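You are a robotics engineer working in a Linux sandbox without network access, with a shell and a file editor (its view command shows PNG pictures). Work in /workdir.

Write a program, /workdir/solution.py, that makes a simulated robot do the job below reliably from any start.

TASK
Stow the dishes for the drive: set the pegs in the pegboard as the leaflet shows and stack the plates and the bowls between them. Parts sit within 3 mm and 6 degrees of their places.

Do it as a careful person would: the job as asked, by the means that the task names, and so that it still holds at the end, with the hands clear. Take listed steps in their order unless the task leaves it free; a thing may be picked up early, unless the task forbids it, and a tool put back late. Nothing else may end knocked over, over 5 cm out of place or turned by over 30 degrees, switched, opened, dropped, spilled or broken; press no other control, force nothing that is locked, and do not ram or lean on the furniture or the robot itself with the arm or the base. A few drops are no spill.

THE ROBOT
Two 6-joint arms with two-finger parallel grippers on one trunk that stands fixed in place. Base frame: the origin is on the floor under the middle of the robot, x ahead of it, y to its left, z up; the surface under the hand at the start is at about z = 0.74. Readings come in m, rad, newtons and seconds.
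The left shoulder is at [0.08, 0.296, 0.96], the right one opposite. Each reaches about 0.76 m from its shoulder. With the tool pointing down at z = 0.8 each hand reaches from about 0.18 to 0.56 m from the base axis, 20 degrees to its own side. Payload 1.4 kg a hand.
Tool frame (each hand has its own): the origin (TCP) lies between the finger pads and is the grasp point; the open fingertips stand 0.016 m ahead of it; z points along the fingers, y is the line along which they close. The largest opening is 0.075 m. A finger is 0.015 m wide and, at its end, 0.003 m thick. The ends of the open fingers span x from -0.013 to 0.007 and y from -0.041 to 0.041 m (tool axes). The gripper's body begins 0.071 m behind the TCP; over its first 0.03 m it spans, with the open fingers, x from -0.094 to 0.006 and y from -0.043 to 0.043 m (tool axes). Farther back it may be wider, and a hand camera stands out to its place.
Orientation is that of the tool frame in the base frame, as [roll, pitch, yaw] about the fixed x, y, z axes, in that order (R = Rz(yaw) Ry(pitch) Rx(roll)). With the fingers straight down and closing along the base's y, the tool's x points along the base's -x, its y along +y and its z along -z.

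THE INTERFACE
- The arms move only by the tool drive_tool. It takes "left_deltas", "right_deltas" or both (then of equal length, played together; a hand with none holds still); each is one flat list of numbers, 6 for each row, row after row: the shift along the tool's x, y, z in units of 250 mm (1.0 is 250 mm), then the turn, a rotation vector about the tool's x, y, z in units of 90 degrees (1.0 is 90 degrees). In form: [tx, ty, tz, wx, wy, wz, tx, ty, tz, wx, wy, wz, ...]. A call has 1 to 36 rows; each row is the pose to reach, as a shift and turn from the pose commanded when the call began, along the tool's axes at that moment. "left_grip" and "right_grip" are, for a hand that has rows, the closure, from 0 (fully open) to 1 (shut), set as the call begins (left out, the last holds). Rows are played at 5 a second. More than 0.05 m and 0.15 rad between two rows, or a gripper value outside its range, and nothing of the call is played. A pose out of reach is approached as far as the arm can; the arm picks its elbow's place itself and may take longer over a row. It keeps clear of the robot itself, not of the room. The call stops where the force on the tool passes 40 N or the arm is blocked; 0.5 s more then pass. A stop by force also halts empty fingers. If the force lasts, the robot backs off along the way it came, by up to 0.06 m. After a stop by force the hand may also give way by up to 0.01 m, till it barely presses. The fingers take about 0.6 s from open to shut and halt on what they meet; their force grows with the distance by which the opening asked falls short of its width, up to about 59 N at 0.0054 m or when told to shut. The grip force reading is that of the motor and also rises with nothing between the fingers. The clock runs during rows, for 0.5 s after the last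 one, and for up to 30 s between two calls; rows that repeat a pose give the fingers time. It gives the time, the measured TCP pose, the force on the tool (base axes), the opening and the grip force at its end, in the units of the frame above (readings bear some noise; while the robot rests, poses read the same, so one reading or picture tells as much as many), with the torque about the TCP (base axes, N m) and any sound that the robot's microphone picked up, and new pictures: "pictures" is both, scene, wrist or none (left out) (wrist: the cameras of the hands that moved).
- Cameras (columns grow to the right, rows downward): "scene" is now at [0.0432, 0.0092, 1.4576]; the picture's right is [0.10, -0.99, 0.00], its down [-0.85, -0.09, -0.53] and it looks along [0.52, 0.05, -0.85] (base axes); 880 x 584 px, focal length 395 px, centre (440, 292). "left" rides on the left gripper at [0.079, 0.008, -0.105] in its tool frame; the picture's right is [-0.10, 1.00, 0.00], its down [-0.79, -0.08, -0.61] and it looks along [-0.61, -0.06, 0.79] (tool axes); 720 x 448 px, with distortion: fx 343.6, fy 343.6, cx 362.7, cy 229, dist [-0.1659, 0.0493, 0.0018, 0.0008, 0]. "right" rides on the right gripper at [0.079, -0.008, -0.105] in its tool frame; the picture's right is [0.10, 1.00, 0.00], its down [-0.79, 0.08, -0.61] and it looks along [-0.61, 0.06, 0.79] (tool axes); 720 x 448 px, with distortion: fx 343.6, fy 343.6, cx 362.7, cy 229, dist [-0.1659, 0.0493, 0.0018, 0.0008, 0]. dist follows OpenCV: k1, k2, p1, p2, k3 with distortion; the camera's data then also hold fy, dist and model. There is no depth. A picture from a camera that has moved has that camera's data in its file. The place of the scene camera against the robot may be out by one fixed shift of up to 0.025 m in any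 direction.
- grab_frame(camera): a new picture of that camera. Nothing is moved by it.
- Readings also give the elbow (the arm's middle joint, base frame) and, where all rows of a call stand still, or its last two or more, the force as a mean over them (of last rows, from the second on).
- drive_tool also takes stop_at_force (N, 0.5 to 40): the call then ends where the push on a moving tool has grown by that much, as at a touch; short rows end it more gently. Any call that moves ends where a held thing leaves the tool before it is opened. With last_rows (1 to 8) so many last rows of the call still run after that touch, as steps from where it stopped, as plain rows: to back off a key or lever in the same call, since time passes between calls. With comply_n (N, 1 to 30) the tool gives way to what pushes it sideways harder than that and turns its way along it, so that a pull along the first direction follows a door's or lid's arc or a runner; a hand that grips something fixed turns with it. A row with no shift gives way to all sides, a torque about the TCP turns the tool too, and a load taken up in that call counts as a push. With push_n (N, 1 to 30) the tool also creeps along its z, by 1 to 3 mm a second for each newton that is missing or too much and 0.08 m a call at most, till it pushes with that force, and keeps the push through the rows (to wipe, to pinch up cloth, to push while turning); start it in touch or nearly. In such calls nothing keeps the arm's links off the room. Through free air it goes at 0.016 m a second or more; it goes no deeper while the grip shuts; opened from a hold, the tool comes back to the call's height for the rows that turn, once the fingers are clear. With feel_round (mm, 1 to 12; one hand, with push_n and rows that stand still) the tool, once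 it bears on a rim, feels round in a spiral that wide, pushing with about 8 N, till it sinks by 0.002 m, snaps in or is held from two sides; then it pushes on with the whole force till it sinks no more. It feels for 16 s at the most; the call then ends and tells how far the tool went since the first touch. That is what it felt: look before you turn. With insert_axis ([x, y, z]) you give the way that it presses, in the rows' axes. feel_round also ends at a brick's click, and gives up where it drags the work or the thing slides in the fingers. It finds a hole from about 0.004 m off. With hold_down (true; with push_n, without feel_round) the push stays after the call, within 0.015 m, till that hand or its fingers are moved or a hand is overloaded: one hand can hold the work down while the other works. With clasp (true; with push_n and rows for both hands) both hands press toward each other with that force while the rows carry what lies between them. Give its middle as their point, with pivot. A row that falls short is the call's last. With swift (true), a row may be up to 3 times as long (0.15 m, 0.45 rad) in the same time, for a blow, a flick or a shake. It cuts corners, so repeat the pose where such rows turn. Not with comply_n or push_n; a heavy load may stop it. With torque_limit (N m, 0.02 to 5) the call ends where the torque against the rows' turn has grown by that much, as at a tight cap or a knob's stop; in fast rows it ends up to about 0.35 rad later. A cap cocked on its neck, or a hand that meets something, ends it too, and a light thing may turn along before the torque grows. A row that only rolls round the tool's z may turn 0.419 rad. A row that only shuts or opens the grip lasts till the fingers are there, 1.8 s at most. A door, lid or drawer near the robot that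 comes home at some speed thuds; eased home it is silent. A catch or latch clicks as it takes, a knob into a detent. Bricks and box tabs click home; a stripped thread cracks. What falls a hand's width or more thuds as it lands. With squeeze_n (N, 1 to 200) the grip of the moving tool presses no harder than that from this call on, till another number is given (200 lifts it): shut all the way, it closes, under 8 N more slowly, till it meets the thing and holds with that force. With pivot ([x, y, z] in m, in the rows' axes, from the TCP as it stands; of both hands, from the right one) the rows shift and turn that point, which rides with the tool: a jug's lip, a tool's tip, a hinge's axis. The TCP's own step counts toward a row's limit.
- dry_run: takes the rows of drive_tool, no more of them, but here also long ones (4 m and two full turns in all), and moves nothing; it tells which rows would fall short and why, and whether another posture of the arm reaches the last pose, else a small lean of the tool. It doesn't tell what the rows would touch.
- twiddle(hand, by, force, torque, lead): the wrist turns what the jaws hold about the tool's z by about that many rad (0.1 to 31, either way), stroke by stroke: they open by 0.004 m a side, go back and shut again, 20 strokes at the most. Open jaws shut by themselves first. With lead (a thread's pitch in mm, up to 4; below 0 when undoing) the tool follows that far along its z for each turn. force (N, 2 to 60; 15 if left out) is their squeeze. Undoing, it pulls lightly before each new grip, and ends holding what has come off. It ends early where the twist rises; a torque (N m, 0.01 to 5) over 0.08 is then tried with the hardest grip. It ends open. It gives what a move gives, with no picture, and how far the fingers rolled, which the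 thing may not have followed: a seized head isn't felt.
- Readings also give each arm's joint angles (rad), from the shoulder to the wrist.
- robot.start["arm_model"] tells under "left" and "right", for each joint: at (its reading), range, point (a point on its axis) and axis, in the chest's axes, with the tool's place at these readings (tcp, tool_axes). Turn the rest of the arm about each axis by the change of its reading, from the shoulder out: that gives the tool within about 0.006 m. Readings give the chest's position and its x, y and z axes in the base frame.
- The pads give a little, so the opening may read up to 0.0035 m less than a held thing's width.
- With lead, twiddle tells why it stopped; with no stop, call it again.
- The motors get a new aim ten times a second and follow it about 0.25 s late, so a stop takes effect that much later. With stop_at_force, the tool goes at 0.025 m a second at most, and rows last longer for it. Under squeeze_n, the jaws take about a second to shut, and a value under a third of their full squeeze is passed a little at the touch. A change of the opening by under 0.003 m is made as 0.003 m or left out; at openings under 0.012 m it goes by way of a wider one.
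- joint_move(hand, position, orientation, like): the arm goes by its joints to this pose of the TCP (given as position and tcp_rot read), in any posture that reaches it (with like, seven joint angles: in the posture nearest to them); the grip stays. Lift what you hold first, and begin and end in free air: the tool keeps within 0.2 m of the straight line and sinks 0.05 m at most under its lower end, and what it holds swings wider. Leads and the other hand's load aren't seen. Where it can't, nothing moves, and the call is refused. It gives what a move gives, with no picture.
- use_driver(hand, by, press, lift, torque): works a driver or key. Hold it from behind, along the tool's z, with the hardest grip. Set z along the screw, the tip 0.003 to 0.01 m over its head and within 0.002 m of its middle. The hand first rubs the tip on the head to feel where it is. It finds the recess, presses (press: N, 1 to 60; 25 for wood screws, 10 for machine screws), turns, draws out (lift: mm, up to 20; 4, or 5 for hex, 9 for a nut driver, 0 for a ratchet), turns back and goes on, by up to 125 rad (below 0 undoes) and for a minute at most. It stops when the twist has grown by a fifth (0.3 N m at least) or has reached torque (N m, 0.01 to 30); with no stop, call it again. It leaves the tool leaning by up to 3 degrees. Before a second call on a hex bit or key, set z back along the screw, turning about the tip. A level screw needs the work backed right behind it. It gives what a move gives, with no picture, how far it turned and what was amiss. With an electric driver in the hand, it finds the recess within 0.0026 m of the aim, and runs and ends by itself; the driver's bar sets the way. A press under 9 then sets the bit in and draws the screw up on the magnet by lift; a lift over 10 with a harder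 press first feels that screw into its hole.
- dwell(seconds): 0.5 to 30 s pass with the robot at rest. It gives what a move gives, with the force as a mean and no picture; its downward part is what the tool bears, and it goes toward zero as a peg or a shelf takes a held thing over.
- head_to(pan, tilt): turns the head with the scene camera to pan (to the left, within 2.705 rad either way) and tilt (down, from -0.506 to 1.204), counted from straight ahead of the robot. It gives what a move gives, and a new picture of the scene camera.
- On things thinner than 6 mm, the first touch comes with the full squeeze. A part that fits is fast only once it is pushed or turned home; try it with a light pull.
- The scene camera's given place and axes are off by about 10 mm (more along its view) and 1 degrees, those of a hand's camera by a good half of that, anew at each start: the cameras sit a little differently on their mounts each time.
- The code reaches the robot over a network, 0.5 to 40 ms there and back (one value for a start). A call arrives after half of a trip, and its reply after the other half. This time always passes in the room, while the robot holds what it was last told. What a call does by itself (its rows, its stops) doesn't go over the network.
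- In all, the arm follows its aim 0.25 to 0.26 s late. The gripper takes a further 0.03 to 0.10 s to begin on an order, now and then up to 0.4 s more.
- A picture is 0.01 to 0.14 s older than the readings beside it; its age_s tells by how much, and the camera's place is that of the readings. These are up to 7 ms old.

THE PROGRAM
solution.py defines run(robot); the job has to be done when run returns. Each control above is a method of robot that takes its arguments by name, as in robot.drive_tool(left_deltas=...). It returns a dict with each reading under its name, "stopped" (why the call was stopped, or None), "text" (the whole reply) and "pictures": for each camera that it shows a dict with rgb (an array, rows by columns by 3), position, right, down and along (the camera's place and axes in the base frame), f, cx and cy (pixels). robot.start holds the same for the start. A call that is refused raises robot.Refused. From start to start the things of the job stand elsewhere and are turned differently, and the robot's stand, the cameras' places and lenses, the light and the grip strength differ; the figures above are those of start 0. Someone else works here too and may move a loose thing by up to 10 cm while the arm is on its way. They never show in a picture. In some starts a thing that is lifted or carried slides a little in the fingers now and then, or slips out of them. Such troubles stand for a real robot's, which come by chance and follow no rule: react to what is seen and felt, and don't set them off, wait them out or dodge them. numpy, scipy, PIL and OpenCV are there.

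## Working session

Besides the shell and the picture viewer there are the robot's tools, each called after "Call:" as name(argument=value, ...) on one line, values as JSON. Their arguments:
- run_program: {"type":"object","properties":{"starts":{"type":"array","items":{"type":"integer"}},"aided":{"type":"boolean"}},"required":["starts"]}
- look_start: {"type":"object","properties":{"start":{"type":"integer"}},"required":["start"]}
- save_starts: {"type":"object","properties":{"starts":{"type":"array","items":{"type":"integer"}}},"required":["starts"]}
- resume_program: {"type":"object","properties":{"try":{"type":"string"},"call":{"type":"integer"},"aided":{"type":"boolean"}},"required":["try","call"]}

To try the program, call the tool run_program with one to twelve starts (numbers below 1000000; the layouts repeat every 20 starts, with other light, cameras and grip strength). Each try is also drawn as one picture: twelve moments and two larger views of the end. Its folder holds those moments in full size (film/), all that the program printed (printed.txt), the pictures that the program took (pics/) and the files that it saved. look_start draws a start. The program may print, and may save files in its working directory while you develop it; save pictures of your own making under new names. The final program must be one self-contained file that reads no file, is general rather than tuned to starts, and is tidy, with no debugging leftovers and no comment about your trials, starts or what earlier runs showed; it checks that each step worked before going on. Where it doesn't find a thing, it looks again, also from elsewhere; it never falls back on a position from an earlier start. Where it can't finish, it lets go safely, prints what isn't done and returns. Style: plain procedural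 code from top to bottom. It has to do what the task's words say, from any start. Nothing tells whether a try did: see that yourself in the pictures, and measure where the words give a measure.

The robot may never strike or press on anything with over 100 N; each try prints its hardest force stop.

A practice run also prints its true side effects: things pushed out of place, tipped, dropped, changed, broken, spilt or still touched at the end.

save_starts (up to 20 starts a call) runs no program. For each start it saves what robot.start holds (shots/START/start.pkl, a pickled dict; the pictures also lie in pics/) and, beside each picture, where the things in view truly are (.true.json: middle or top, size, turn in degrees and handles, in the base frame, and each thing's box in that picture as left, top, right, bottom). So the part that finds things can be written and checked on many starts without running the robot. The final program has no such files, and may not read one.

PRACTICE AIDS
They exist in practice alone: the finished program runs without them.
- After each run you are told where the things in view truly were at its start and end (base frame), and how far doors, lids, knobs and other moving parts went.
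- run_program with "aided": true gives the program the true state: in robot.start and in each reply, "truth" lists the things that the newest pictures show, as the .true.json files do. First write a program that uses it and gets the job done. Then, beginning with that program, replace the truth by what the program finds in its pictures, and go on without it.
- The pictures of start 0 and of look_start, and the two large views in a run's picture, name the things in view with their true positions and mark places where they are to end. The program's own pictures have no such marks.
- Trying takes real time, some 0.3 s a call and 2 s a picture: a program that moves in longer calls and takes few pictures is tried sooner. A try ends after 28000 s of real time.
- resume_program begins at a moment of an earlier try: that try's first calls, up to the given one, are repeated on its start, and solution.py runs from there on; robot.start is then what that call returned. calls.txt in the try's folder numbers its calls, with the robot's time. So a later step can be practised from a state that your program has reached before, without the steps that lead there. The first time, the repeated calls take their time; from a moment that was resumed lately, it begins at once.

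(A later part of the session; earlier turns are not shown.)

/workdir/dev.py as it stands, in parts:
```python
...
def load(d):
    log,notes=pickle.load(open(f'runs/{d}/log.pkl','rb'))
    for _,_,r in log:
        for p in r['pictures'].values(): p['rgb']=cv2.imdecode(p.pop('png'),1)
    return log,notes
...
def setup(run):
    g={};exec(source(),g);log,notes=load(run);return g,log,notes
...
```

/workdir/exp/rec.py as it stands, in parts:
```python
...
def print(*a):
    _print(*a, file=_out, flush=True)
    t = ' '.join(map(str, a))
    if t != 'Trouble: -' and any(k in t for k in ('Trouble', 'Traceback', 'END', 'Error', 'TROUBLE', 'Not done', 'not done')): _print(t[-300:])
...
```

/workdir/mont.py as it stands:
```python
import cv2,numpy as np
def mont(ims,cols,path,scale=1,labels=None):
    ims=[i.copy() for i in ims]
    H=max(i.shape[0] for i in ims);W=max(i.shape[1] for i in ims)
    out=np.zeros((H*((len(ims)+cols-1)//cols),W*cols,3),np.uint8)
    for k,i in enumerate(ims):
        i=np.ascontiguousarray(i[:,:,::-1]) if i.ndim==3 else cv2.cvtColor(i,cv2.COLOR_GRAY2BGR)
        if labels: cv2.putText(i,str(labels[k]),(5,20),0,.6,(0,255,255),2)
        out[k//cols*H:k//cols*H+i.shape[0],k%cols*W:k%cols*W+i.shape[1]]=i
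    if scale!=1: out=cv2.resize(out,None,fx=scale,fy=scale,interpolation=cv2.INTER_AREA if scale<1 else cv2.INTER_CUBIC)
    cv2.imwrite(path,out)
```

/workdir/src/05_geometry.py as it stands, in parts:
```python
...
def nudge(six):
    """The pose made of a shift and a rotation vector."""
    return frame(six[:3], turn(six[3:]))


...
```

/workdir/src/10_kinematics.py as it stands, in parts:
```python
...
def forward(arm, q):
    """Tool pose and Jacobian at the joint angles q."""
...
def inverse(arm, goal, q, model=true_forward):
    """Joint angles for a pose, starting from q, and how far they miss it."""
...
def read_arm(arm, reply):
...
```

```bash
cd /workdir && grep -n "DROP\|Trouble\|=====" runs/026_start14/trace.txt | cut -c1-150 | head -50; echo; grep -n "DROP\|Trouble\|=====" runs/026_start6/trace.txt | cut -c1-150| head -50; ls runs/026_start6; cat tr2.py
```

```text
37:26 transfer ======== short t=53 real=78
77:64 transfer ======== short t=101 real=161
101:88 transfer ======== short t=136 real=219
133:116 transfer ======== short t=172 real=279
161:142 transfer ======== tall t=207 real=341
195:177 transfer ======== tall t=252 real=419
223:200 transfer ======== tall t=283 real=472
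247:225 transfer ======== tall t=314 real=527
283:268 transfer ======== plate t=364 real=610
289:277 DROP ('plate', 2) 0.74 [14.5, 127.8, 88.5]
290:Trouble: -
299:282 transfer ======== plate t=388 real=641
358:327 transfer ======== plate t=444 real=753
364:336 DROP ('plate', 1) 0.67 [-29.9, 182.5, 94.3]
365:Trouble: -
374:341 transfer ======== plate t=470 real=786
424:379 transfer ======== bowl t=516 real=868
430:388 DROP ('bowl', 3) 0.44 [-90.5, -181.5, 138.7]
431:Trouble: -
440:393 transfer ======== bowl t=545 real=908
484:430 transfer ======== bowl t=594 real=1004
490:438 DROP ('bowl', 2) 0.91 [8.1, -93.0, 142.8]
491:Trouble: the right arm was held up (out of reach)
494:Trouble: the right arm was held up (out of reach)
522:452 transfer ======== bowl t=628 real=1060
568:Trouble: the bowl could not be lined up
576:513 transfer ======== bowl t=719 real=1281
621:Trouble: the bowl could not be lined up
629:568 transfer ======== bowl t=795 real=1454
724:Trouble: the bowl could not be lined up
726:Trouble: a pose is out of the right arm's reach
728:Trouble: a pose is out of the right arm's reach
730:Trouble: a pose is out of the right arm's reach
732:Trouble: a pose is out of the right arm's reach
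734:Trouble: a pose is out of the right arm's reach
736:Trouble: a pose is out of the right arm's reach
738:Trouble: a pose is out of the right arm's reach
740:Trouble: a pose is out of the right arm's reach
742:Trouble: a pose is out of the right arm's reach
744:Trouble: a pose is out of the right arm's reach
746:Trouble: a pose is out of the right arm's reach
748:Trouble: a pose is out of the right arm's reach
750:Trouble: a pose is out of the right arm's reach
752:Trouble: a pose is out of the right arm's reach

37:26 transfer ======== short t=51 real=79
91:81 transfer ======== short t=119 real=199
117:108 transfer ======== short t=156 real=259
145:138 transfer ======== short t=195 real=322
189:186 transfer ======== tall t=251 real=420
221:214 transfer ======== tall t=293 real=488
257:250 transfer ======== tall t=333 real=560
285:282 transfer ======== tall t=373 real=622
321:317 transfer ======== plate t=413 real=692
327:327 DROP ('plate', 2) 0.87 [-16.0, 116.1, 92.5]
328:Trouble: -
337:332 transfer ======== plate t=443 real=731
375:373 transfer ======== plate t=494 real=822
381:382 DROP ('plate', 1) 0.7 [15.5, 139.5, 91.4]
382:Trouble: the left arm was held up (out of reach)
385:Trouble: the left arm was held up (out of reach)
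413:396 transfer ======== plate t=530 real=883
459:Trouble: the plate could not be lined up
467:454 transfer ======== plate t=608 real=1019
550:Trouble: the plate could not be lined up
558:546 transfer ======== plate t=721 real=1227
641:Trouble: the plate could not be lined up
649:639 transfer ======== plate t=838 real=1436
737:Trouble: the plate could not be lined up
739:Trouble: the left arm was held up (out of reach)
747:736 transfer ======== plate t=952 real=1679
788:Trouble: the plate could not be lined up
796:789 transfer ======== plate t=1036 real=1877
837:Trouble: the plate could not be lined up
845:842 transfer ======== plate t=1116 real=2068
886:Trouble: the plate could not be lined up
894:895 transfer ======== plate t=1193 real=2242
937:Trouble: the plate could not be lined up
945:950 transfer ======== plate t=1277 real=2407
986:Trouble: the plate could not be lined up
994:1004 transfer ======== plate t=1368 real=2610
1030:Trouble: the plate is not seen in the hand
1038:1053 transfer ======== plate t=1453 real=2791
1059:Trouble: the plate is not seen in the hand
1067:1084 transfer ======== plate t=1508 real=2899
1078:Trouble: the plate is not seen in the hand
1086:1103 transfer ======== plate t=1546 real=2975
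1127:Trouble: the plate could not be lined up
1135:1157 transfer ======== plate t=1640 real=3199
1161:Trouble: the plate is not seen in the hand
1169:1194 transfer ======== plate t=1705 real=3364
1210:Trouble: the plate could not be lined up
1218:1248 transfer ======== plate t=1798 real=3611
1259:Trouble: the plate could not be lined up
1267:1302 transfer ======== plate t=1886 real=3820
calls.txt
film
film.png
log.pkl
pics
printed.txt
solution.py
trace.txt
import sys,pickle,numpy as np
log,notes=pickle.load(open(f'runs/{sys.argv[1]}/log.pkl','rb'));last=None
for i in range(int(sys.argv[2]),min(int(sys.argv[3]),len(log))):
    r=log[i][2]
    if 'truth' in r and r['pictures']:
        T=[(t['name'][-5:],*np.round(np.array(t['centre'])*1000).astype(int).tolist(),t['tilt']) for t in r['truth'] if any(k in t['name'] for k in sys.argv[4:])]
        new=[t for t in T if t not in (last or [])];last=(last or [])+new
        if new: print(i,*new)
```

```bash
cd /workdir && python3 - <<'E'
import pickle,numpy as np
for run,rng in (('026_start14',range(436,453)),('026_start6',range(380,388))):
    log,notes=pickle.load(open(f'runs/{run}/log.pkl','rb'))
    for i in rng:
        n,a,r=log[i][:3]
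        if n=='drive_tool':
            h='left' if 'left_deltas' in a else 'right'
            print(i,h,len(a[h+'_deltas'])//6,a.get(h+'_grip'),r[h+'_position'],r[h+'_joint angles'],r['stopped'],[l for l in r['text'].split('\n') if 'reach' in l or 'short' in l or 'thud' in l])
        else: print(i,n,a)
E
sed -n 484,600p runs/026_start14/trace.txt | grep -v find_board | cut -c1-170
```

```text
436 right 4 1.0 [0.6101, -0.1726, 0.7866] [0.18, 0.951, 0.0, 1.288, 0.386, 1.632, 1.023] None []
437 right 5 None [0.6114, -0.1728, 0.8083] [0.178, 0.916, 0.0, 1.26, 0.443, 1.634, 1.023] None []
438 right 14 None [0.5477, -0.021, 0.8968] [0.473, 0.784, 0.0, 1.147, 0.679, 1.644, 1.052] None []
439 right 4 0.84 [0.5478, -0.0201, 0.8964] [0.475, 0.787, 0.0, 1.143, 0.679, 1.642, 1.051] None ["right hand out of reach, approached as far as the arm can: row 1 (row 1: the arm can't take that pose from this posture; short by 0.0 m and 0.07 rad)"]
440 right 2 None [0.5547, -0.0176, 0.9224] [0.473, 0.792, 0.0, 1.037, 0.757, 1.641, 1.049] None []
441 right 4 0.5466666666666666 [0.5604, -0.0148, 0.952] [0.473, 0.808, 0.0, 0.904, 0.855, 1.641, 1.049] None []
442 right 21 None [0.2099, -0.3968, 1.023] [-0.567, -0.159, 0.0, 1.803, 1.515, 1.592, 0.056] None ['right hand out of reach, approached as far as the arm can: row 19 (row 19: joint 4 at its end (1 is at the shoulder); short by 0.029 m and 0.035 rad)']
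443 right 5 None [0.1652, -0.3876, 1.0054] [-0.667, -0.284, 0.0, 1.981, 1.511, 1.588, -0.021] None []
444 grab_frame {'camera': 'scene'}
445 head_to {'pan': 0.475, 'tilt': 0.9329999999999999}
446 grab_frame {'camera': 'scene'}
447 head_to {'pan': -0.125, 'tilt': 0.9329999999999999}
448 grab_frame {'camera': 'scene'}
449 head_to {'pan': 0.175, 'tilt': 0.7329999999999999}
450 grab_frame {'camera': 'scene'}
451 head_to {'pan': 0.175, 'tilt': 1.033}
452 grab_frame {'camera': 'scene'}
380 left 4 1.0 [0.5706, 0.2652, 0.7701] [0.201, 0.918, 0.0, 1.421, 0.414, 1.785, -0.822] None []
381 left 5 None [0.5702, 0.2656, 0.7889] [0.199, 0.88, 0.0, 1.408, 0.466, 1.785, -0.822] None []
382 left 10 None [0.5398, 0.1461, 0.8459] [0.442, 0.744, 0.0, 1.412, 0.581, 1.775, -0.838] None []
383 left 4 0.84 [0.5401, 0.1456, 0.8455] [0.442, 0.745, 0.0, 1.41, 0.581, 1.775, -0.836] None ["left hand out of reach, approached as far as the arm can: row 1 (row 1: the arm can't take that pose from this posture; short by 0.0 m and 0.052 rad)"]
384 left 2 None [0.5458, 0.1419, 0.8604] [0.443, 0.749, 0.0, 1.344, 0.639, 1.775, -0.836] None []
385 left 4 0.5466666666666666 [0.5523, 0.1388, 0.8799] [0.443, 0.752, 0.0, 1.26, 0.714, 1.775, -0.836] None []
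386 left 20 None [0.1938, 0.3845, 1.0158] [-0.518, -0.216, 0.0, 1.885, 1.52, 1.628, 0.058] None ['left hand out of reach, approached as far as the arm can: row 18 (row 18: joint 4 at its end (1 is at the shoulder); short by 0.02 m and 0.087 rad)']
387 left 4 None [0.1675, 0.383, 1.0036] [-0.648, -0.281, 0.0, 1.988, 1.51, 1.59, 0.042] None []
430 transfer ======== bowl t=594 real=1004
430    plan ('right', 2.3, [638.0, -149.2, 788.0], [556.5, 28.7, 811.8], -18.0)
433    find_things [([0.6, 2.0, -2.3], 0.2)]
434 settle ([-0.1, 1.2], -0.3)
434    settle ([-0.1, 1.2], -0.3)
436    set_fingers (2.3, 51.3)
438 DROP ('bowl', 2) 0.91 [8.1, -93.0, 142.8]
Trouble: the right arm was held up (out of reach)
439 draw_back 
441    set_fingers (34.0, 0.2)
Trouble: the right arm was held up (out of reach)
442 draw_back 
444    find_things 3
444    find_things 8
444    find_things 1
444    find_things 2
446    find_things 2
446    find_things 9
446    find_things 1
446    find_things 2
448    find_things 3
448    find_things 7
448    find_things 1
448    find_things 2
450    find_things 4
450    find_things 6
450    find_things 1
450    find_things 2
452    find_things 2
452    find_things 7
452    find_things 1
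452    find_things 2
452    survey [('b', [449.9, -281.4, 788.0], 0.1), ('b', [556.5, 28.7, 811.8], 0.0)]
452 transfer ======== bowl t=628 real=1060
452    plan ('right', 2.8, [556.5, 28.7, 811.8], [556.5, 28.7, 811.8], -26.9)
455    find_things [([-1.1, -0.9, 0.2], 0.3)]
456 settle ([8.8, -0.9], 8.2)
460    settle ([8.0, 0.0], 10.1)
462    set_fingers (3.9, 51.0)
468    track_board ([0.8, 0.1, 0.8], [0.0, -0.1, -0.2])
468    sight ('thing', [-5.9, 14.0, -19.2], 'axis', [1.5, -2.3], 'hold', [3.5, -46.6, 20.0], 0.59)
469 settle ([10.7, 0.8], 18.1)
471    settle ([7.5, 3.5], 22.4)
472    track_board ([-0.6, 0.8, 0.6], [-0.0, -0.2, -0.1])
472    sight ('thing', [-11.3, 7.5, -22.7], 'axis', [1.5, -0.8], 'hold', [3.5, -46.6, 20.1], 0.57)
473 settle ([7.9, 4.7], 15.7)
477    settle ([10.7, 2.7], 29.2)
478    track_board ([-1.2, -0.0, -0.4], [-0.1, -0.0, 0.1])
478    sight ('thing', [-11.0, 10.5, -29.4], 'axis', [0.9, -1.4], 'hold', [2.5, -47.8, 22.0], 0.47)
479 settle ([7.8, 1.7], 15.7)
481    settle ([4.5, 2.8], 16.9)
482    track_board ([-0.2, 0.3, 0.2], [-0.0, -0.0, -0.1])
482    sight ('thing', [-9.9, 7.1, -15.8], 'axis', [1.2, -1.4], 'hold', [3.7, -46.4, 19.7], 0.68)
483 settle ([8.0, 4.8], 17.7)
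487    settle ([8.4, 4.1], 25.7)
488    track_board ([-1.0, 0.6, -0.1], [0.1, 0.1, 0.3])
488    sight ('thing', [-12.5, 9.2, -25.3], 'axis', [1.0, -1.9], 'hold', [3.4, -46.4, 20.0], 0.56)
489 settle ([7.5, 4.6], 17.2)
493    settle ([7.9, 4.0], 25.2)
494    track_board ([-0.2, 0.4, -0.0], [0.1, 0.0, 0.1])
494    sight ('thing', [-12.4, 9.3, -24.7], 'axis', [0.9, -2.3], 'hold', [3.4, -46.5, 20.1], 0.54)
495 settle ([8.8, 1.1], 17.5)
499    settle ([8.1, 4.3], 26.1)
500    track_board ([0.5, -0.4, 0.0], [-0.1, -0.0, -0.1])
500    sight ('thing', [-12.6, 10.1, -25.8], 'axis', [1.1, -1.8], 'hold', [3.3, -46.4, 20.0], 0.58)
501 settle ([8.3, 3.5], 16.7)
505    settle ([8.4, 3.3], 28.4)
506    track_board ([-0.4, -0.0, -0.4], [0.0, 0.0, 0.0])
506    sight ('thing', [-12.2, 10.4, -27.2], 'axis', [1.3, -1.3], 'hold', [2.9, -46.4, 19.7], 0.56)
507 settle ([8.1, 3.6], 15.4)
511    settle ([8.2, 3.8], 24.5)
Trouble: the bowl could not be lined up
511 draw_back 
513    find_things 3
513    find_things 10
513    find_things 1
513    find_things 1
513    survey [('b', [450.0, -281.4, 787.9], 0.0)]
513 transfer ======== bowl t=719 real=1281
518    track_board ([1.7, -0.9, 1.1], [0.1, -0.2, -0.3])
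518    sight ('thing', [-3.2, 15.9, -17.7], 'axis', [0.5, -3.0], 'hold', [3.4, -46.3, 19.5], 0.6)
519 settle ([13.0, -2.1], 17.9)
522    settle ([5.9, -0.2], 14.1)
523    track_board ([-3.3, 2.9, -0.2], [0.1, 0.0, 0.3])
523    sight ('thing', [-5.6, 4.8, -13.6], 'axis', [0.5, -0.3], 'hold', [3.4, -46.3, 19.5], 0.69)
523 settle ([3.1, 2.6], 13.8)
526    settle ([4.8, 3.1], 8.8)
526 settle ([4.8, 3.1], 8.8)
530    settle ([7.1, 3.9], 17.9)
531    track_board ([-0.5, 0.6, -0.3], [0.1, 0.1, 0.0])
531    sight ('thing', [-9.0, 8.8, -17.3], 'axis', [-0.6, -0.6], 'hold', [3.4, -46.3, 19.5], 0.65)
532 settle ([8.7, 2.6], 16.9)
536    settle ([8.2, 3.0], 24.6)
537    track_board ([0.4, -0.7, -0.1], [-0.1, -0.0, -0.1])
537    sight ('thing', [-8.0, 11.3, -24.2], 'axis', [0.2, -1.0], 'hold', [2.6, -46.9, 20.1], 0.53)
538 settle ([8.0, 2.8], 16.0)
542    settle ([6.8, 2.2], 21.2)
543    track_board ([-0.0, -0.1, 0.1], [-0.1, -0.0, 0.0])
```

```bash
cd /workdir && cat oor.py; echo ------; cat drift.py; echo ------; cat jumps.py; echo -----; ls exp; grep -l joint_move exp/* old/* -r 2>/dev/null; grep -l joint_move runs/*/calls.txt | head; cat exp/rec.py; cat res.py
```

```text
import sys
from dev import *
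for run in sys.argv[1:]:
    g,log,notes=setup(run)
    for i,(n,kw,r) in enumerate(log):
        if 'out of reach' in r.get('text',''):
            print(run,i,n,{k:len(v)//6 if hasattr(v,'__len__') else v for k,v in kw.items()})
            print([l for l in r['text'].split('\n') if 'reach' in l], r['left_joint angles'], r['left_position'], r['left_tcp_rot'])
print(log[0][2]['arm_model']['left']['range'])
------
import sys,pickle,numpy as np,glob
np.set_printoptions(precision=1,suppress=True,linewidth=200)
for run in sorted(glob.glob('runs/'+sys.argv[1]+'_start*')):
    log,notes=pickle.load(open(f'{run}/log.pkl','rb'))
    marks=[(i,t,k) for i,t,k in notes if t in('set_peg','stack_dish','let_go')]
    out=[]
    for (i,t,k),(j,t2,k2) in zip(marks,marks[1:]):
        if t!='let_go' and t2=='let_go':
            arm=k['args'][1];h=arm['name'];d=np.zeros(7);last=None;n=0
            for name,kw,r in log[i+3:j+1]:
                if name!='drive_tool':continue
                q=np.array(r[h+'_joint angles'])
                rows=len(kw[h+'_deltas'])//6
                if last is not None and abs(q[3]-last[3])<0.015 and rows<7: d+=q-last;n+=1
                last=q
            out.append('%s%s:%d/%d'%(arm['held']['kind'][0],h[0],d[3]*1000,n))
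    print(run[5:],' '.join(out))
------
# print changes in truth of things between consecutive pictures that show them
import sys,pickle,numpy as np
for run in sys.argv[1:]:
    log,notes=pickle.load(open(f'runs/{run}/log.pkl','rb'))
    for i,(n,kw,r) in enumerate(log):
        if r.get('stopped'): print(run,i,r['stopped'][:200]); print(r['text'][:700])
r=log[0][2]['truth'];print(r[0],r[1],r[9])
-----
base.py
body.py
drop.py
e1.py
e2.py
e3.py
e4.py
e5.py
e6.py
e7.py
e8.py
e9.py
rec.py
resume.py
state.py
stop.py
trace.py
exp/base.py
runs/004_start0/calls.txt
runs/005_start0/calls.txt
runs/005_start1/calls.txt
runs/005_start11/calls.txt
runs/005_start13/calls.txt
runs/007_start1/calls.txt


# ---- development harness
import pickle, traceback, time as _time
np.set_printoptions(precision=4, suppress=True, linewidth=200)
NOTES = []
_out = open('trace.txt', 'w'); _print = print
def print(*a):
    _print(*a, file=_out, flush=True)
    t = ' '.join(map(str, a))
    if t != 'Trouble: -' and any(k in t for k in ('Trouble', 'Traceback', 'END', 'Error', 'TROUBLE', 'Not done', 'not done')): _print(t[-300:])
class Rec:
    def __init__(s, robot):
        s.r = robot; s.start = robot.start; s.Refused = robot.Refused; s.log = []; s.keep('start', {}, robot.start); s.n = 0; s.clock = 0; s.t0 = _time.time()
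    def keep(s, name, kw, r):
        r = dict(r); r['pictures'] = {c: {k: v for k, v in p.items() if k != 'rgb'} | {'png': cv2.imencode('.png', np.asarray(p['rgb']), [cv2.IMWRITE_PNG_COMPRESSION, 1])[1]} for c, p in r.get('pictures', {}).items()}
        s.log.append((name, kw, r))
    def __getattr__(s, name):
        def f(**kw):
            t = _time.time(); r = getattr(s.r, name)(**kw); r['real'] = _time.time() - t; s.keep(name, kw, r); s.n += 1; s.last = r; s.clock = r.get('time_s', s.clock)
            if r.get('stopped') or 'sound' in r.get('text', '') or 'heard' in r.get('text', ''): print(s.n, '!!', r.get('stopped'), [l for l in r['text'].split(chr(10)) if 'sound' in l or 'heard' in l])
            return r
        return f
def note(tag, **kw):
    NOTES.append((len(REC.log) - 1, tag, pickle.loads(pickle.dumps(kw))))
def bare(arm): return {k: v for k, v in arm.items() if k != 'robot'}
def truth(r, name): return [t for t in r['truth'] if t['name'] == name]
def run(robot):
    global REC
    REC = Rec(robot)
    try:
        main(REC)
    except Exception:
        print(traceback.format_exc()[-400:])
    finally:
        print('END t=%.0f real=%.0f' % (REC.clock, _time.time() - REC.t0)); pickle.dump((REC.log, NOTES), open('log.pkl', 'wb'))
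# usage: res.py RUN N [tag] [body] -> writes exp/resume.py to go on from the N-th note with that tag
import sys,base64
from dev import *
tag=sys.argv[3] if len(sys.argv)>3 else 'transfer';body=sys.argv[4] if len(sys.argv)>4 else 'work(kit, arms)'
log,notes=pickle.load(open(f'runs/{sys.argv[1]}/log.pkl','rb'));d=[n for n in notes if n[1]==tag][int(sys.argv[2])]
open('exp/resume.py','w').write('''
STATE = __import__("pickle").loads(__import__("base64").b64decode(%r))
def main(robot):
    kit, arms = STATE['kit'], STATE['arms']; kit['robot'] = robot
    for arm in arms: arm['robot'] = robot; read_arm(arm, robot.start) if arm['name'] + '_position' in robot.start else None
    KIT.update(kit=kit, arms=arms)
    %s
'''%(base64.b64encode(pickle.dumps(d[2])),body))
print('call',d[0],log[d[0]][0])
```

```bash
cd /workdir && grep -c "held up" runs/*/printed.txt runs/*/trace.txt 2>/dev/null | grep -v ":0" | head -40; ls runs | wc -l
```

```text
runs/012_start0/printed.txt:2
runs/017_start1/printed.txt:2
runs/019_start11/printed.txt:1
runs/019_start14/printed.txt:1
runs/019_start18/printed.txt:6
runs/019_start9/printed.txt:6
runs/021_start18/printed.txt:2
runs/025_start35/printed.txt:1
runs/025_start36/printed.txt:1
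runs/026_start14/printed.txt:2
runs/026_start6/printed.txt:3
runs/017_start1/trace.txt:2
runs/019_start11/trace.txt:1
runs/019_start14/trace.txt:1
runs/019_start18/trace.txt:6
runs/019_start9/trace.txt:6
runs/021_start18/trace.txt:2
runs/025_start35/trace.txt:1
runs/025_start36/trace.txt:1
runs/026_start14/trace.txt:2
runs/026_start6/trace.txt:3
87
```

```bash
cd /workdir && python3 - <<'E'
import pickle,numpy as np,glob
for run in ['019_start11','019_start14','019_start18','019_start9','021_start18','025_start35','025_start36']:
    log,notes=pickle.load(open(f'runs/{run}/log.pkl','rb'))
    for i,(n,a,r) in enumerate(log):
        if n=='drive_tool' and ('out of reach' in r['text'] or r['stopped']):
            h='left' if 'left_deltas' in a else 'right'
            print(run,i,h,len(a[h+'_deltas'])//6,a.get(h+'_grip'),r[h+'_position'],r[h+'_joint angles'],r['stopped'],[l[45:] for l in r['text'].split('\n') if 'reach' in l])
print(log[0][2]['arm_model']['left']['range'])
print(log[5][2]['text'] if log[5][0]=='drive_tool' else log[4][2]['text'])
E
grep -n joint_move -B3 -A8 exp/base.py | head -60; grep joint_move runs/007_start1/calls.txt | head -3
```

```text
019_start11 426 right 21 None [0.4561, -0.3416, 0.8619] [0.077, 0.414, 0.0, 1.869, 0.513, 1.876, -0.546] stopped in row 5 (right hand): the held thing left the tool; the commanded pose is now the measured one []
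019_start14 294 left 5 None [0.3506, 0.4765, 0.7974] [-0.744, 0.309, 0.0, 2.379, 0.007, 1.353, 0.81] stopped in row 5 (left hand): the held thing left the tool; the commanded pose is now the measured one []
019_start18 29 left 10 None [0.2407, 0.3224, 0.8191] [-0.382, -0.251, 0.0, 2.744, 0.457, 1.065, -1.087] None ["the arm can: row 4 (row 4: the arm would meet the robot's body; short by 0.007 m and 0.0 rad)"]
019_start18 35 left 10 None [0.2389, 0.3221, 0.82] [-0.38, -0.265, 0.0, 2.749, 0.466, 1.066, -1.094] None ["the arm can: row 4 (row 4: the arm would meet the robot's body; short by 0.006 m and 0.0 rad)"]
019_start18 41 left 10 None [0.2383, 0.3205, 0.8204] [-0.377, -0.279, 0.0, 2.756, 0.463, 1.065, -1.084] None ["the arm can: row 4 (row 4: the arm would meet the robot's body; short by 0.007 m and 0.0 rad)"]
019_start18 47 left 11 None [0.2364, 0.322, 0.8174] [-0.386, -0.257, 0.0, 2.754, 0.463, 1.066, -1.101] None ["the arm can: row 4 (row 4: the arm would meet the robot's body; short by 0.008 m and 0.017 rad)"]
019_start9 50 left 6 None [0.3147, 0.1195, 0.8438] [0.766, -0.031, 0.0, 2.573, -0.042, 1.969, 0.463] None ["the arm can: row 3 (row 3: the arm would meet the robot's body; short by 0.003 m and 0.0 rad)"]
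019_start9 56 left 11 None [0.3195, 0.1128, 0.8442] [0.764, -0.017, 0.0, 2.574, -0.086, 1.969, 0.511] None ["the arm can: row 1 (row 1: the arm would meet the robot's body; short by 0.007 m and 0.052 rad)"]
019_start9 62 left 11 None [0.3206, 0.1169, 0.8433] [0.757, -0.019, 0.0, 2.581, -0.094, 1.969, 0.461] None ["the arm can: row 2 (row 2: the arm would meet the robot's body; short by 0.006 m and 0.0 rad)"]
019_start9 66 left 7 None [0.3127, 0.1083, 0.8479] [0.789, -0.037, 0.0, 2.566, -0.045, 1.963, 0.499] None ["the arm can: row 4 (row 4: the arm would meet the robot's body; short by 0.004 m and 0.0 rad)"]
021_start18 259 left 15 None [0.4803, 0.4249, 0.8435] [-0.134, 0.557, 0.0, 1.73, 0.473, 1.857, -0.517] stopped in row 5 (left hand): the held thing left the tool; the commanded pose is now the measured one []
021_start18 305 left 15 None [0.4421, 0.5088, 0.8555] [-0.649, 0.44, 0.0, 1.888, 0.342, 1.377, 0.866] stopped in row 6 (left hand): the held thing left the tool; the commanded pose is now the measured one []
025_start35 370 right 17 None [0.4275, -0.0694, 0.8994] [0.712, 0.443, 0.0, 1.667, 0.62, 1.862, -0.435] stopped in row 15 (right hand): the held thing left the tool; the commanded pose is now the measured one []
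025_start36 393 right 20 None [0.4961, -0.0889, 0.9082] [0.602, 0.609, 0.0, 1.393, 0.709, 1.883, -0.552] stopped in row 19 (right hand): the held thing left the tool; the commanded pose is now the measured one []
[[-2.58309, 3.01942], [-1.53589, 2.05949], [0.0, 0.0], [0.03491, 3.05433], [-1.53589, 1.53589], [0.03491, 3.10669], [-2.05949, 2.05949]]
time_s: 11.6
left_position: [0.4189, 0.0559, 0.9487]
left_tcp_rot: [-3.134, 0.408, 2.543]
left_force: [-7.1, 5.0, -3.0]
left_mean force: [-7.41, 5.3, -2.85]
left_ft_torque: [0.11, 0.04, -0.04]
left_gripper_width: 0.075
left_gripper_force: 0.1
left_joint angles: [0.595, 0.417, 0.0, 1.45, 0.864, 1.562, -0.003]
left_elbow: [0.1649, 0.2289, 1.2008]
right_position: [0.1803, -0.3978, 1.0034]
right_tcp_rot: [-3.128, 0.007, 2.493]
right_force: [3.5, -0.3, 2.8]
right_mean force: [3.17, -1.28, 2.61]
right_ft_torque: [-0.07, -0.05, -0.07]
right_gripper_width: 0.075
right_gripper_force: 0.0
right_joint angles: [-0.663, -0.281, 0.0, 1.972, 1.443, 1.585, -0.014]
right_elbow: [0.018, -0.267, 1.214]
left joints allow a turn about the tool's z of: [2.094, -2.094]
chest position: [-0.0001, -0.0001, 0.96]
chest axes: [[1.0, 0.0, 0.0], [0.0, 1.0, 0.0], [0.0, 0.0, 1.0]]
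head pan, tilt: [-0.079, 1.033]
64-IDX=[0,1,3,4,5,6]
65-def joints(r,h): return np.array(r[h+'_joint angles'])[IDX]
66-def jmove(robot,h,T):
67:    r=robot.joint_move(hand=h,position=[float(v) for v in T[:3,3]],orientation=[float(v) for v in Ro.from_matrix(T[:3,:3]).as_euler('xyz')])
68-    CMD[h]=T.copy();note(r,'jmove',hand=h);return r
1 1.6 s joint_move
2 3.0 s joint_move
```

```bash
cd /workdir && python3 - <<'E'
import pickle,numpy as np
np.set_printoptions(precision=4,suppress=True,linewidth=200)
log,notes=pickle.load(open(f'runs/026_start14/log.pkl','rb'))
for i in range(437,444):
    n,a,r=log[i];d=np.array(a['right_deltas']).reshape(-1,6)*[250,250,250,90,90,90]
    print(i,len(d),'first',d[0],'last',d[-1],r['time_s'],r['right_tcp_rot'],r['right_force'])
print(log[439][2]['text'])
for i,t,k in notes:
    if 436<=i<=445 and t=='draw_back':
        a=k['arms'][1];print(i,a['q'],a['aim'],a['trim'])
E
```

```text
437 5 first [-17.9365  25.6499 -27.9667  -3.3362  -2.0551   0.2548] last [-22.4642  31.1978 -42.5044  -3.3486  -2.0628   0.2557] 604.6 [2.714, 0.309, 2.213] [-0.6, -0.8, -5.1]
438 14 first [ -4.5313   6.0532 -10.5084  -0.1595  -0.0983   0.0122] last [ 126.6244   90.2751 -100.0932   -5.9152    6.0221  -11.3173] 608.1 [2.697, 0.311, 2.471] [10.2, 6.0, 0.5]
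439 4 first [0. 0. 0. 0. 0. 0.] last [0. 0. 0. 0. 0. 0.] 609.8 [2.696, 0.311, 2.475] [0.5, 0.0, -0.8]
440 2 first [ 1.7798 -0.795   2.13    0.0818  0.5857 -0.6073] last [ 1.7798 -0.795   2.13    0.0818  0.5857 -0.6073] 610.7 [2.678, 0.319, 2.468] [-10.2, -4.6, -2.0]
441 4 first [-11.8846  16.0256 -18.5066  -1.0049  -0.5957   0.1069] last [-11.8846  16.0256 -18.5066  -1.0049  -0.5957   0.1069] 612.1 [2.655, 0.328, 2.461] [-11.1, -5.2, -3.4]
442 21 first [-12.8048  18.7816 -24.3153  -1.4465  -0.8256   0.124 ] last [  43.0505 -430.535  -329.7985   28.5189   22.8953    2.619 ] 616.4 [-3.121, -0.018, 2.519] [4.9, 0.1, 2.4]
443 5 first [-0.  0.  0.  0.  0.  0.] last [ 36.0403 -14.3018  21.4973  -1.4876   1.7714   1.3405] 617.9 [-3.126, -0.066, 2.496] [2.5, -0.7, 3.1]
time_s: 609.8
left_position: [0.1789, 0.3954, 0.9987]
left_tcp_rot: [3.127, 0.007, -2.424]
left_force: [0.4, 1.4, 1.0]
left_mean force: [1.18, 0.44, 0.18]
left_ft_torque: [0.05, 0.02, -0.05]
left_gripper_width: 0.0344
left_gripper_force: 0.0
left_joint angles: [-0.672, -0.293, 0.0, 1.998, 1.429, 1.587, 0.044]
left_elbow: [0.016, 0.265, 1.2129]
right_position: [0.5478, -0.0201, 0.8964]
right_tcp_rot: [2.696, 0.311, 2.475]
right_force: [0.5, 0.0, -0.8]
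right_mean force: [-0.07, -0.05, -0.06]
right_ft_torque: [0.0, 0.02, -0.01]
right_gripper_width: 0.012
right_gripper_force: 0.0
right_joint angles: [0.475, 0.787, 0.0, 1.143, 0.679, 1.642, 1.051]
right_elbow: [0.2439, -0.2051, 1.146]
right hand out of reach, approached as far as the arm can: row 1 (row 1: the arm can't take that pose from this posture; short by 0.0 m and 0.07 rad)
right joints allow a turn about the tool's z of: [0.873, -3.142]
chest position: [0.0002, -0.0001, 0.96]
chest axes: [[1.0, 0.0, 0.0], [0.0, 1.0, 0.0], [0.0, 0.0, 1.0]]
head pan, tilt: [0.175, 1.033]
439 [0.4748 0.7867 1.1432 0.6791 1.6423 1.0508] [0.4745 0.7504 1.1563 0.6617 1.6543 1.0638] [[ 0.     -0.0044  0.     -0.0093  0.      0.    ]
 [-0.0024  0.      0.0103  0.      0.     -0.002 ]]
442 [-0.5673 -0.1593  1.8038  1.5161  1.5915  0.0555] [-0.5713 -0.1739  1.8165  1.5048  1.5869  0.0425] [[0. 0. 0. 0. 0. 0.]
 [0. 0. 0. 0. 0. 0.]]
```

```bash
cd /workdir && cat dev.py; cat > tmp/cmdchain.py <<'E'
import sys
from dev import *
run,h,a,b=sys.argv[1],sys.argv[2],int(sys.argv[3]),int(sys.argv[4])
g,log,notes=setup(run)
globals().update(g)
np.set_printoptions(precision=3,suppress=True,linewidth=200)
class R: start=log[0][2]
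arm=[k for i,t,k in notes if t=='transfer'][0]['arms'][h=='right']
r=log[0][2];read_arm(arm,r);cmd=forward(arm,arm['q'])[0];q=arm['q']
for i,(n,kw,r) in enumerate(log):
    if n=='drive_tool' and h+'_deltas' in kw:
        d=np.array(kw[h+'_deltas']).reshape(-1,6)[-1]
        cmd=cmd@nudge(d*([.25]*3+[np.pi/2]*3));read_arm(arm,r)
        if r['stopped']: cmd=forward(arm,arm['q'])[0]
        if a<=i<=b:
            print(i,len(kw[h+'_deltas'])//6,inverse(arm,cmd,arm['q'],forward)[0]-arm['q'],r[h+'_force'],'OOR' if 'out of reach' in r['text'] else '')
E
PYTHONPATH=.:$PYTHONPATH python3 tmp/cmdchain.py 026_start14 right 431 462;PYTHONPATH=.:$PYTHONPATH python3 tmp/cmdchain.py 026_start6 left 378 402
```

```text
import pickle,cv2,numpy as np,glob
from mont import mont
np.set_printoptions(precision=4,suppress=True,linewidth=200)
def load(d):
    log,notes=pickle.load(open(f'runs/{d}/log.pkl','rb'))
    for _,_,r in log:
        for p in r['pictures'].values(): p['rgb']=cv2.imdecode(p.pop('png'),1)
    return log,notes
def source(): return ''.join(open(f).read() for f in sorted(glob.glob('src/[0-8]*.py')))
def setup(run):
    g={};exec(source(),g);log,notes=load(run);return g,log,notes
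def view_of(g,log,notes,i):
    """hand view for grab_frame at log index i, with its arm and kit"""
    n=[n for n in notes if n[1]=='hand_view' and n[0]==i-1][-1][2];arm=n['args'][0]
    if arm['held']: arm['held']['slide']=tuple(arm['held'].get('slide',(0,)*6))
    v=g['make_view'](log[i][2]['pictures'][arm['name']],g['tool_pose'](arm)@g['nudge'](arm['errors'][6:12])@arm['mount'],arm['gains'],g['tool_pose'](arm) if arm['held'] else None)
    return v,arm,n['kit']
PAL=np.array([[255,0,255],[40,40,40],[255,255,255],[100,160,100],[220,190,100],[110,50,0],[255,120,0],[0,160,160]],np.uint8)
def u8(v): return np.ascontiguousarray(np.clip(v['rgb'],0,255).astype(np.uint8))
431 10 [ 0.002  0.02  -0.011  0.01  -0.011 -0.005] [-7.2, -1.6, 1.0] 
432 5 [ 0.006  0.022  0.009 -0.01   0.01   0.008] [1.5, -0.8, 3.8] 
434 8 [ 0.006  0.026  0.016 -0.021  0.013 -0.011] [2.2, -0.1, 1.9] 
435 2 [ 0.002  0.013 -0.001 -0.005  0.005 -0.004] [-4.2, -0.5, 1.1] 
436 4 [ 0.     0.013 -0.002  0.001  0.004 -0.004] [-4.0, -0.6, 1.5] 
437 5 [ 0.001 -0.041 -0.016  0.003  0.002 -0.004] [-0.6, -0.8, -5.1] 
438 14 [ 0.001 -0.044  0.022 -0.036  0.011  0.013] [10.2, 6.0, 0.5] 
439 4 [-0.    -0.047  0.026 -0.037  0.013  0.015] [0.5, 0.0, -0.8] OOR
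440 2 [ 0.001 -0.044  0.123 -0.111  0.005  0.005] [-10.2, -4.6, -2.0] 
441 4 [-0.    -0.056  0.156 -0.13   0.004  0.004] [-11.1, -5.2, -3.4] 
442 21 [-0.115 -0.146  0.222 -0.042 -0.02  -0.1  ] [4.9, 0.1, 2.4] OOR
443 5 [-0.149 -0.134  0.202 -0.047 -0.03  -0.134] [2.5, -0.7, 3.1] 
453 23 [ 0.048 -0.068  0.166 -0.146  0.019  0.055] [-8.0, -7.1, -1.6] 
454 7 [ 0.048 -0.033  0.157 -0.133  0.042  0.061] [-0.1, 0.5, 2.8] 
456 9 [ 0.052 -0.021  0.147 -0.127  0.041  0.069] [0.9, 1.2, 3.2] 
457 4 [ 0.053 -0.093  0.148 -0.126  0.05   0.081] [7.0, 6.8, -2.4] 
458 3 [ 0.057 -0.08   0.145 -0.123  0.028  0.078] [5.2, 4.4, -1.8] 
459 3 [ 0.058 -0.077  0.146 -0.086  0.021  0.08 ] [6.4, 4.9, -1.9] 
460 3 [ 0.059 -0.076  0.143 -0.08   0.02   0.089] [7.8, 6.1, -0.9] 
461 2 [ 0.06  -0.075  0.149 -0.102  0.022  0.083] [8.5, 6.3, -1.4] 
462 4 [ 0.058 -0.071  0.149 -0.082  0.022  0.092] [7.8, 5.2, -0.7] 
378 3 [-0.002  0.01   0.003 -0.005  0.019 -0.005] [-5.5, 1.4, 1.1] 
379 2 [-0.002  0.01   0.002 -0.004  0.008 -0.003] [-4.3, 1.3, 1.2] 
380 4 [-0.001  0.01   0.002 -0.003  0.007 -0.003] [-0.9, 0.9, 1.2] 
381 5 [-0.    -0.043 -0.026  0.004  0.007 -0.004] [-0.5, 0.5, -5.5] 
382 10 [ 0.004 -0.041  0.015 -0.035 -0.004 -0.018] [10.3, -5.8, -2.0] 
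383 4 [ 0.003 -0.043  0.017 -0.034 -0.005 -0.019] [-0.9, -0.3, -0.5] OOR
384 2 [-0.001 -0.036  0.074 -0.087 -0.003 -0.011] [-6.4, 4.5, -1.8] 
385 4 [-0.001 -0.038  0.093 -0.104 -0.002 -0.011] [-6.6, 4.2, -1.5] 
386 20 [-0.152 -0.079  0.134 -0.048 -0.072 -0.061] [4.1, 0.6, 2.9] OOR
387 4 [-0.166 -0.069  0.129 -0.063 -0.072 -0.109] [3.9, 0.6, 3.0] 
397 19 [-0.065 -0.061  0.134 -0.141 -0.051  0.035] [-12.5, 1.2, -1.4] 
398 7 [-0.059 -0.043  0.137 -0.124 -0.024  0.015] [1.3, -0.3, 3.7] 
400 9 [-0.051 -0.03   0.117 -0.114 -0.019  0.02 ] [0.9, 0.4, 3.7] 
401 4 [-0.063 -0.088  0.113 -0.109 -0.055  0.041] [7.3, -1.0, -2.9] 
402 3 [-0.066 -0.091  0.113 -0.106 -0.044  0.042] [10.7, -1.2, -2.0] 
```

```bash
cd /workdir && sed -n 700,730p runs/026_start14/trace.txt | grep -v find_board | cut -c1-170; python3 - <<'E'
import pickle,numpy as np
log,notes=pickle.load(open(f'runs/026_start14/log.pkl','rb'))
for i in range(len(log)-6,len(log)):
    n,a,r=log[i];print(i,n,r.get('right_position'),r.get('right_tcp_rot'),r.get('right_joint angles'))
E
grep -v find_board runs/026_start1/trace.txt | grep -n "DROP\|Trouble\|plan\|survey" | sed -n 20,70p | cut -c1-200
```

```text
656    track_board ([0.0, 0.2, 0.1], [0.0, -0.0, 0.0])
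656    sight ('thing', [-3.9, 3.8, -5.2], 'axis', [-4.7, 0.1], 'hold', [3.9, -48.7, 30.8], 0.57)
657 settle ([5.8, -2.0], 10.5)
661    settle ([5.5, 2.0], 16.1)
662    track_board ([-0.9, -0.5, -1.1], [-0.1, 0.1, 0.2])
662    sight ('thing', [-6.0, 7.2, -14.0], 'axis', [-0.3, -1.9], 'hold', [3.5, -49.0, 29.9], 0.42)
662 settle ([5.5, 2.0], 14.2)
666    settle ([5.3, 3.5], 11.1)
666 settle ([5.3, 3.5], 11.1)
670    settle ([4.2, 2.9], 17.7)
671    track_board ([-0.1, 0.3, 0.1], [-0.0, 0.1, -0.1])
671    sight ('thing', [-8.3, 8.6, -17.1], 'axis', [-2.6, 0.1], 'hold', [4.4, -47.5, 27.9], 0.53)
672 settle ([4.5, 0.4], 19.8)
676    settle ([7.1, 0.4], 21.5)
677    track_board ([-2.6, -0.3, -1.1], [-0.0, 0.2, 0.2])
677    sight ('thing', [-5.7, 8.0, -20.2], 'axis', [0.7, 0.3], 'hold', [4.2, -47.7, 28.0], 0.47)
677 settle ([5.0, 0.3], 20.3)
681    settle ([5.4, 3.3], 15.9)
681 settle ([5.4, 3.3], 15.9)
685    settle ([4.4, 2.6], 17.5)
Trouble: the bowl could not be lined up
685 draw_back 
Trouble: a pose is out of the right arm's reach
685 draw_back 
Trouble: a pose is out of the right arm's reach
685 draw_back 
Trouble: a pose is out of the right arm's reach
691 drive_tool [0.5031, 0.0482, 0.8138] [-2.703, 0.349, -1.74] [0.756, 0.946, 0.0, 1.19, 0.471, 1.724, -0.611]
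692 drive_tool [0.5035, 0.0487, 0.8152] [-2.7, 0.353, -1.74] [0.756, 0.944, 0.0, 1.19, 0.471, 1.724, -0.609]
693 drive_tool [0.5019, 0.0502, 0.8146] [-2.714, 0.361, -1.747] [0.756, 0.944, 0.0, 1.189, 0.473, 1.712, -0.599]
694 drive_tool [0.4855, 0.0404, 0.8388] [-2.742, 0.349, -1.777] [0.761, 0.855, 0.0, 1.241, 0.541, 1.712, -0.569]
695 drive_tool [0.1651, -0.3907, 1.0061] [-3.115, -0.07, 2.489] [-0.674, -0.272, 0.0, 1.97, 1.513, 1.597, -0.019]
696 grab_frame None None None
317:Trouble: no plate was found within reach
339:377    survey [('b', [507.1, -300.1, 788.0], 0.1), ('b', [365.0, -332.1, 788.3], 0.1), ('b', [566.8, -433.1, 788.3], 0.1), ('p', [544.1, 30.0, 793.0], 0.0)]
341:377    plan ('left', 1.9, [544.1, 30.0, 793.0], [544.1, 30.0, 793.0], -9.0)
384:421    plan ('right', 1.8, [507.1, -300.1, 788.0], [542.6, -130.0, 801.8], -9.0)
389:430 DROP ('bowl', 3) 0.48 [-12.5, -171.9, 137.4]
390:Trouble: -
413:443    survey [('b', [365.0, -332.1, 788.3], 0.1), ('b', [566.8, -433.1, 788.1], 0.1)]
415:443    plan ('right', 1.8, [566.8, -433.1, 788.1], [542.5, -129.9, 801.8], -9.0)
451:479    plan ('right', 1.3, [365.0, -332.1, 788.3], [542.5, -129.9, 811.8], -9.0)
456:487 DROP ('bowl', 2) 0.54 [-69.9, -195.9, 138.4]
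458:Trouble: -
481:500    survey [('b', [462.9, -315.3, 788.4], 0.1), ('b', [542.5, -129.9, 811.8], 0.0)]
483:500    plan ('right', 1.8, [542.5, -129.9, 811.8], [542.5, -129.9, 811.8], -9.0)
486:503    plan ('right', 1.3, [462.9, -315.3, 788.4], [542.5, -129.9, 811.8], -9.0)
521:Trouble: no bowl was found within reach
539:542    survey [('b', [629.3, -222.9, 779.4], 32.1)]
541:542    plan ('right', 9.5, [629.3, -222.9, 779.4], [542.5, -129.9, 821.8], -35.6)
543:Trouble: the bowl is not where it was
549:547    survey [('b', [628.8, -223.3, 779.8], 32.1)]
551:547    plan ('right', 11.1, [628.8, -223.3, 779.8], [542.5, -129.9, 821.8], -35.6)
553:Trouble: the bowl is not where it was
575:560    survey [('b', [542.5, -129.9, 821.8], 0.0)]
577:560    plan ('right', 1.8, [542.5, -129.9, 821.8], [542.5, -129.9, 821.8], -9.0)
580:Trouble: no bowl was found within reach
602:573    survey [('b', [542.5, -129.9, 821.8], 0.0)]
604:573    plan ('right', 2.0, [542.5, -129.9, 821.8], [542.5, -129.9, 821.8], -18.0)
607:Trouble: no bowl was found within reach
625:584    survey [('b', [632.6, -223.8, 775.2], 36.1)]
627:584    plan ('right', 19.3, [632.6, -223.8, 775.2], [542.5, -129.9, 821.8], -35.6)
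628:Trouble: a pose is out of the right arm's reach
634:585    survey [('b', [631.9, -224.0, 775.7], 35.8)]
636:585    plan ('right', 18.1, [631.9, -224.0, 775.7], [542.5, -129.9, 821.8], -35.6)
637:Trouble: a pose is out of the right arm's reach
655:592    survey [('b', [617.0, -214.0, 802.0], 25.1)]
657:592    plan ('right', 5.1, [617.0, -214.0, 802.0], [542.5, -129.9, 821.8], -26.9)
659:Trouble: the bowl is not where it was
681:605    survey [('b', [542.5, -129.9, 821.8], 0.0)]
683:605    plan ('right', 2.0, [542.5, -129.9, 821.8], [542.5, -129.9, 821.8], -9.0)
686:Trouble: no bowl was found within reach
704:616    survey [('b', [627.5, -220.8, 783.5], 34.2)]
706:616    plan ('right', 15.5, [627.5, -220.8, 783.5], [542.5, -129.9, 821.8], -35.6)
708:Trouble: the bowl is not where it was
714:621    survey [('b', [625.4, -220.2, 786.4], 32.6)]
716:621    plan ('right', 16.2, [625.4, -220.2, 786.4], [542.5, -129.9, 821.8], -35.6)
718:Trouble: the bowl is not where it was
728:628    survey [('b', [630.0, -257.5, 783.7], 41.5)]
730:Trouble: no bowl was found within reach
752:637    survey [('b', [542.5, -129.9, 821.8], 0.0)]
754:637    plan ('right', 2.1, [542.5, -129.9, 821.8], [542.5, -129.9, 821.8], -18.0)
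757:Trouble: no bowl was found within reach
779:650    survey [('b', [542.5, -129.9, 821.8], 0.0)]
```

```bash
cd /workdir && cat mont.py show.py; python3 - <<'E'
import pickle,numpy as np,cv2
ims=[]
for s in (1,9,13,3):
    log,notes=pickle.load(open(f'runs/026_start{s}/log.pkl','rb'))
    r=log[-1][2];im=cv2.imdecode(r['pictures']['scene']['png'],1)
    print(s,[(t['name'],np.round(t['centre'],3).tolist(),t['tilt']) for t in r['truth'] if 'bowl' in t['name'] or t.get('tilt',0)>3])
    ims.append(cv2.resize(im[60:360,200:720],None,fx=1.6,fy=1.6,interpolation=cv2.INTER_CUBIC))
cv2.imwrite('tmp/a.png',np.vstack([np.hstack(ims[:2]),np.hstack(ims[2:])])[...,::-1])
E
```

```text
import cv2,numpy as np
def mont(ims,cols,path,scale=1,labels=None):
    ims=[i.copy() for i in ims]
    H=max(i.shape[0] for i in ims);W=max(i.shape[1] for i in ims)
    out=np.zeros((H*((len(ims)+cols-1)//cols),W*cols,3),np.uint8)
    for k,i in enumerate(ims):
        i=np.ascontiguousarray(i[:,:,::-1]) if i.ndim==3 else cv2.cvtColor(i,cv2.COLOR_GRAY2BGR)
        if labels: cv2.putText(i,str(labels[k]),(5,20),0,.6,(0,255,255),2)
        out[k//cols*H:k//cols*H+i.shape[0],k%cols*W:k%cols*W+i.shape[1]]=i
    if scale!=1: out=cv2.resize(out,None,fx=scale,fy=scale,interpolation=cv2.INTER_AREA if scale<1 else cv2.INTER_CUBIC)
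    cv2.imwrite(path,out)
import sys
from dev import *
g,log,notes=setup(sys.argv[1]);ims=[];lab=[]
cl='-c' in sys.argv
for a in sys.argv[2:]:
    if a=='-c':continue
    i=int(a);P=log[i][2]['pictures']
    if 'scene' in P: ims.append(P['scene']['rgb'][100:548,100:820]);lab.append(a);continue
    v,arm,kit=view_of(g,log,notes,i);ims.append(u8(v));lab.append(a)
    if cl: ims.append(PAL[v['classes']]);lab.append(a)
mont(ims,2 if len(ims)<5 else 3,'tmp/a.png',1 if len(ims)<5 else .8,lab)
1 [('camping bowl', [0.55, -0.111, 0.788], 0), ('camping bowl', [0.551, -0.11, 0.778], 0), ('camping bowl', [0.632, -0.226, 0.776], 65)]
9 [('camping bowl', [0.516, -0.106, 0.778], 0), ('camping bowl', [0.469, -0.266, 0.776], 65), ('camping bowl', [0.516, -0.104, 0.788], 0)]
13 [('tall peg', [0.445, 0.059, 0.786], 8), ('camping bowl', [0.584, 0.012, 0.773], 169), ('camping bowl', [0.466, -0.005, 0.778], 0), ('camping bowl', [0.434, -0.119, 0.776], 65)]
3 [('short peg', [0.481, 0.094, 0.772], 9), ('camping bowl', [0.55, -0.127, 0.788], 0), ('camping bowl', [0.55, -0.126, 0.778], 0), ('camping bowl', [0.529, -0.336, 0.764], 180)]
```

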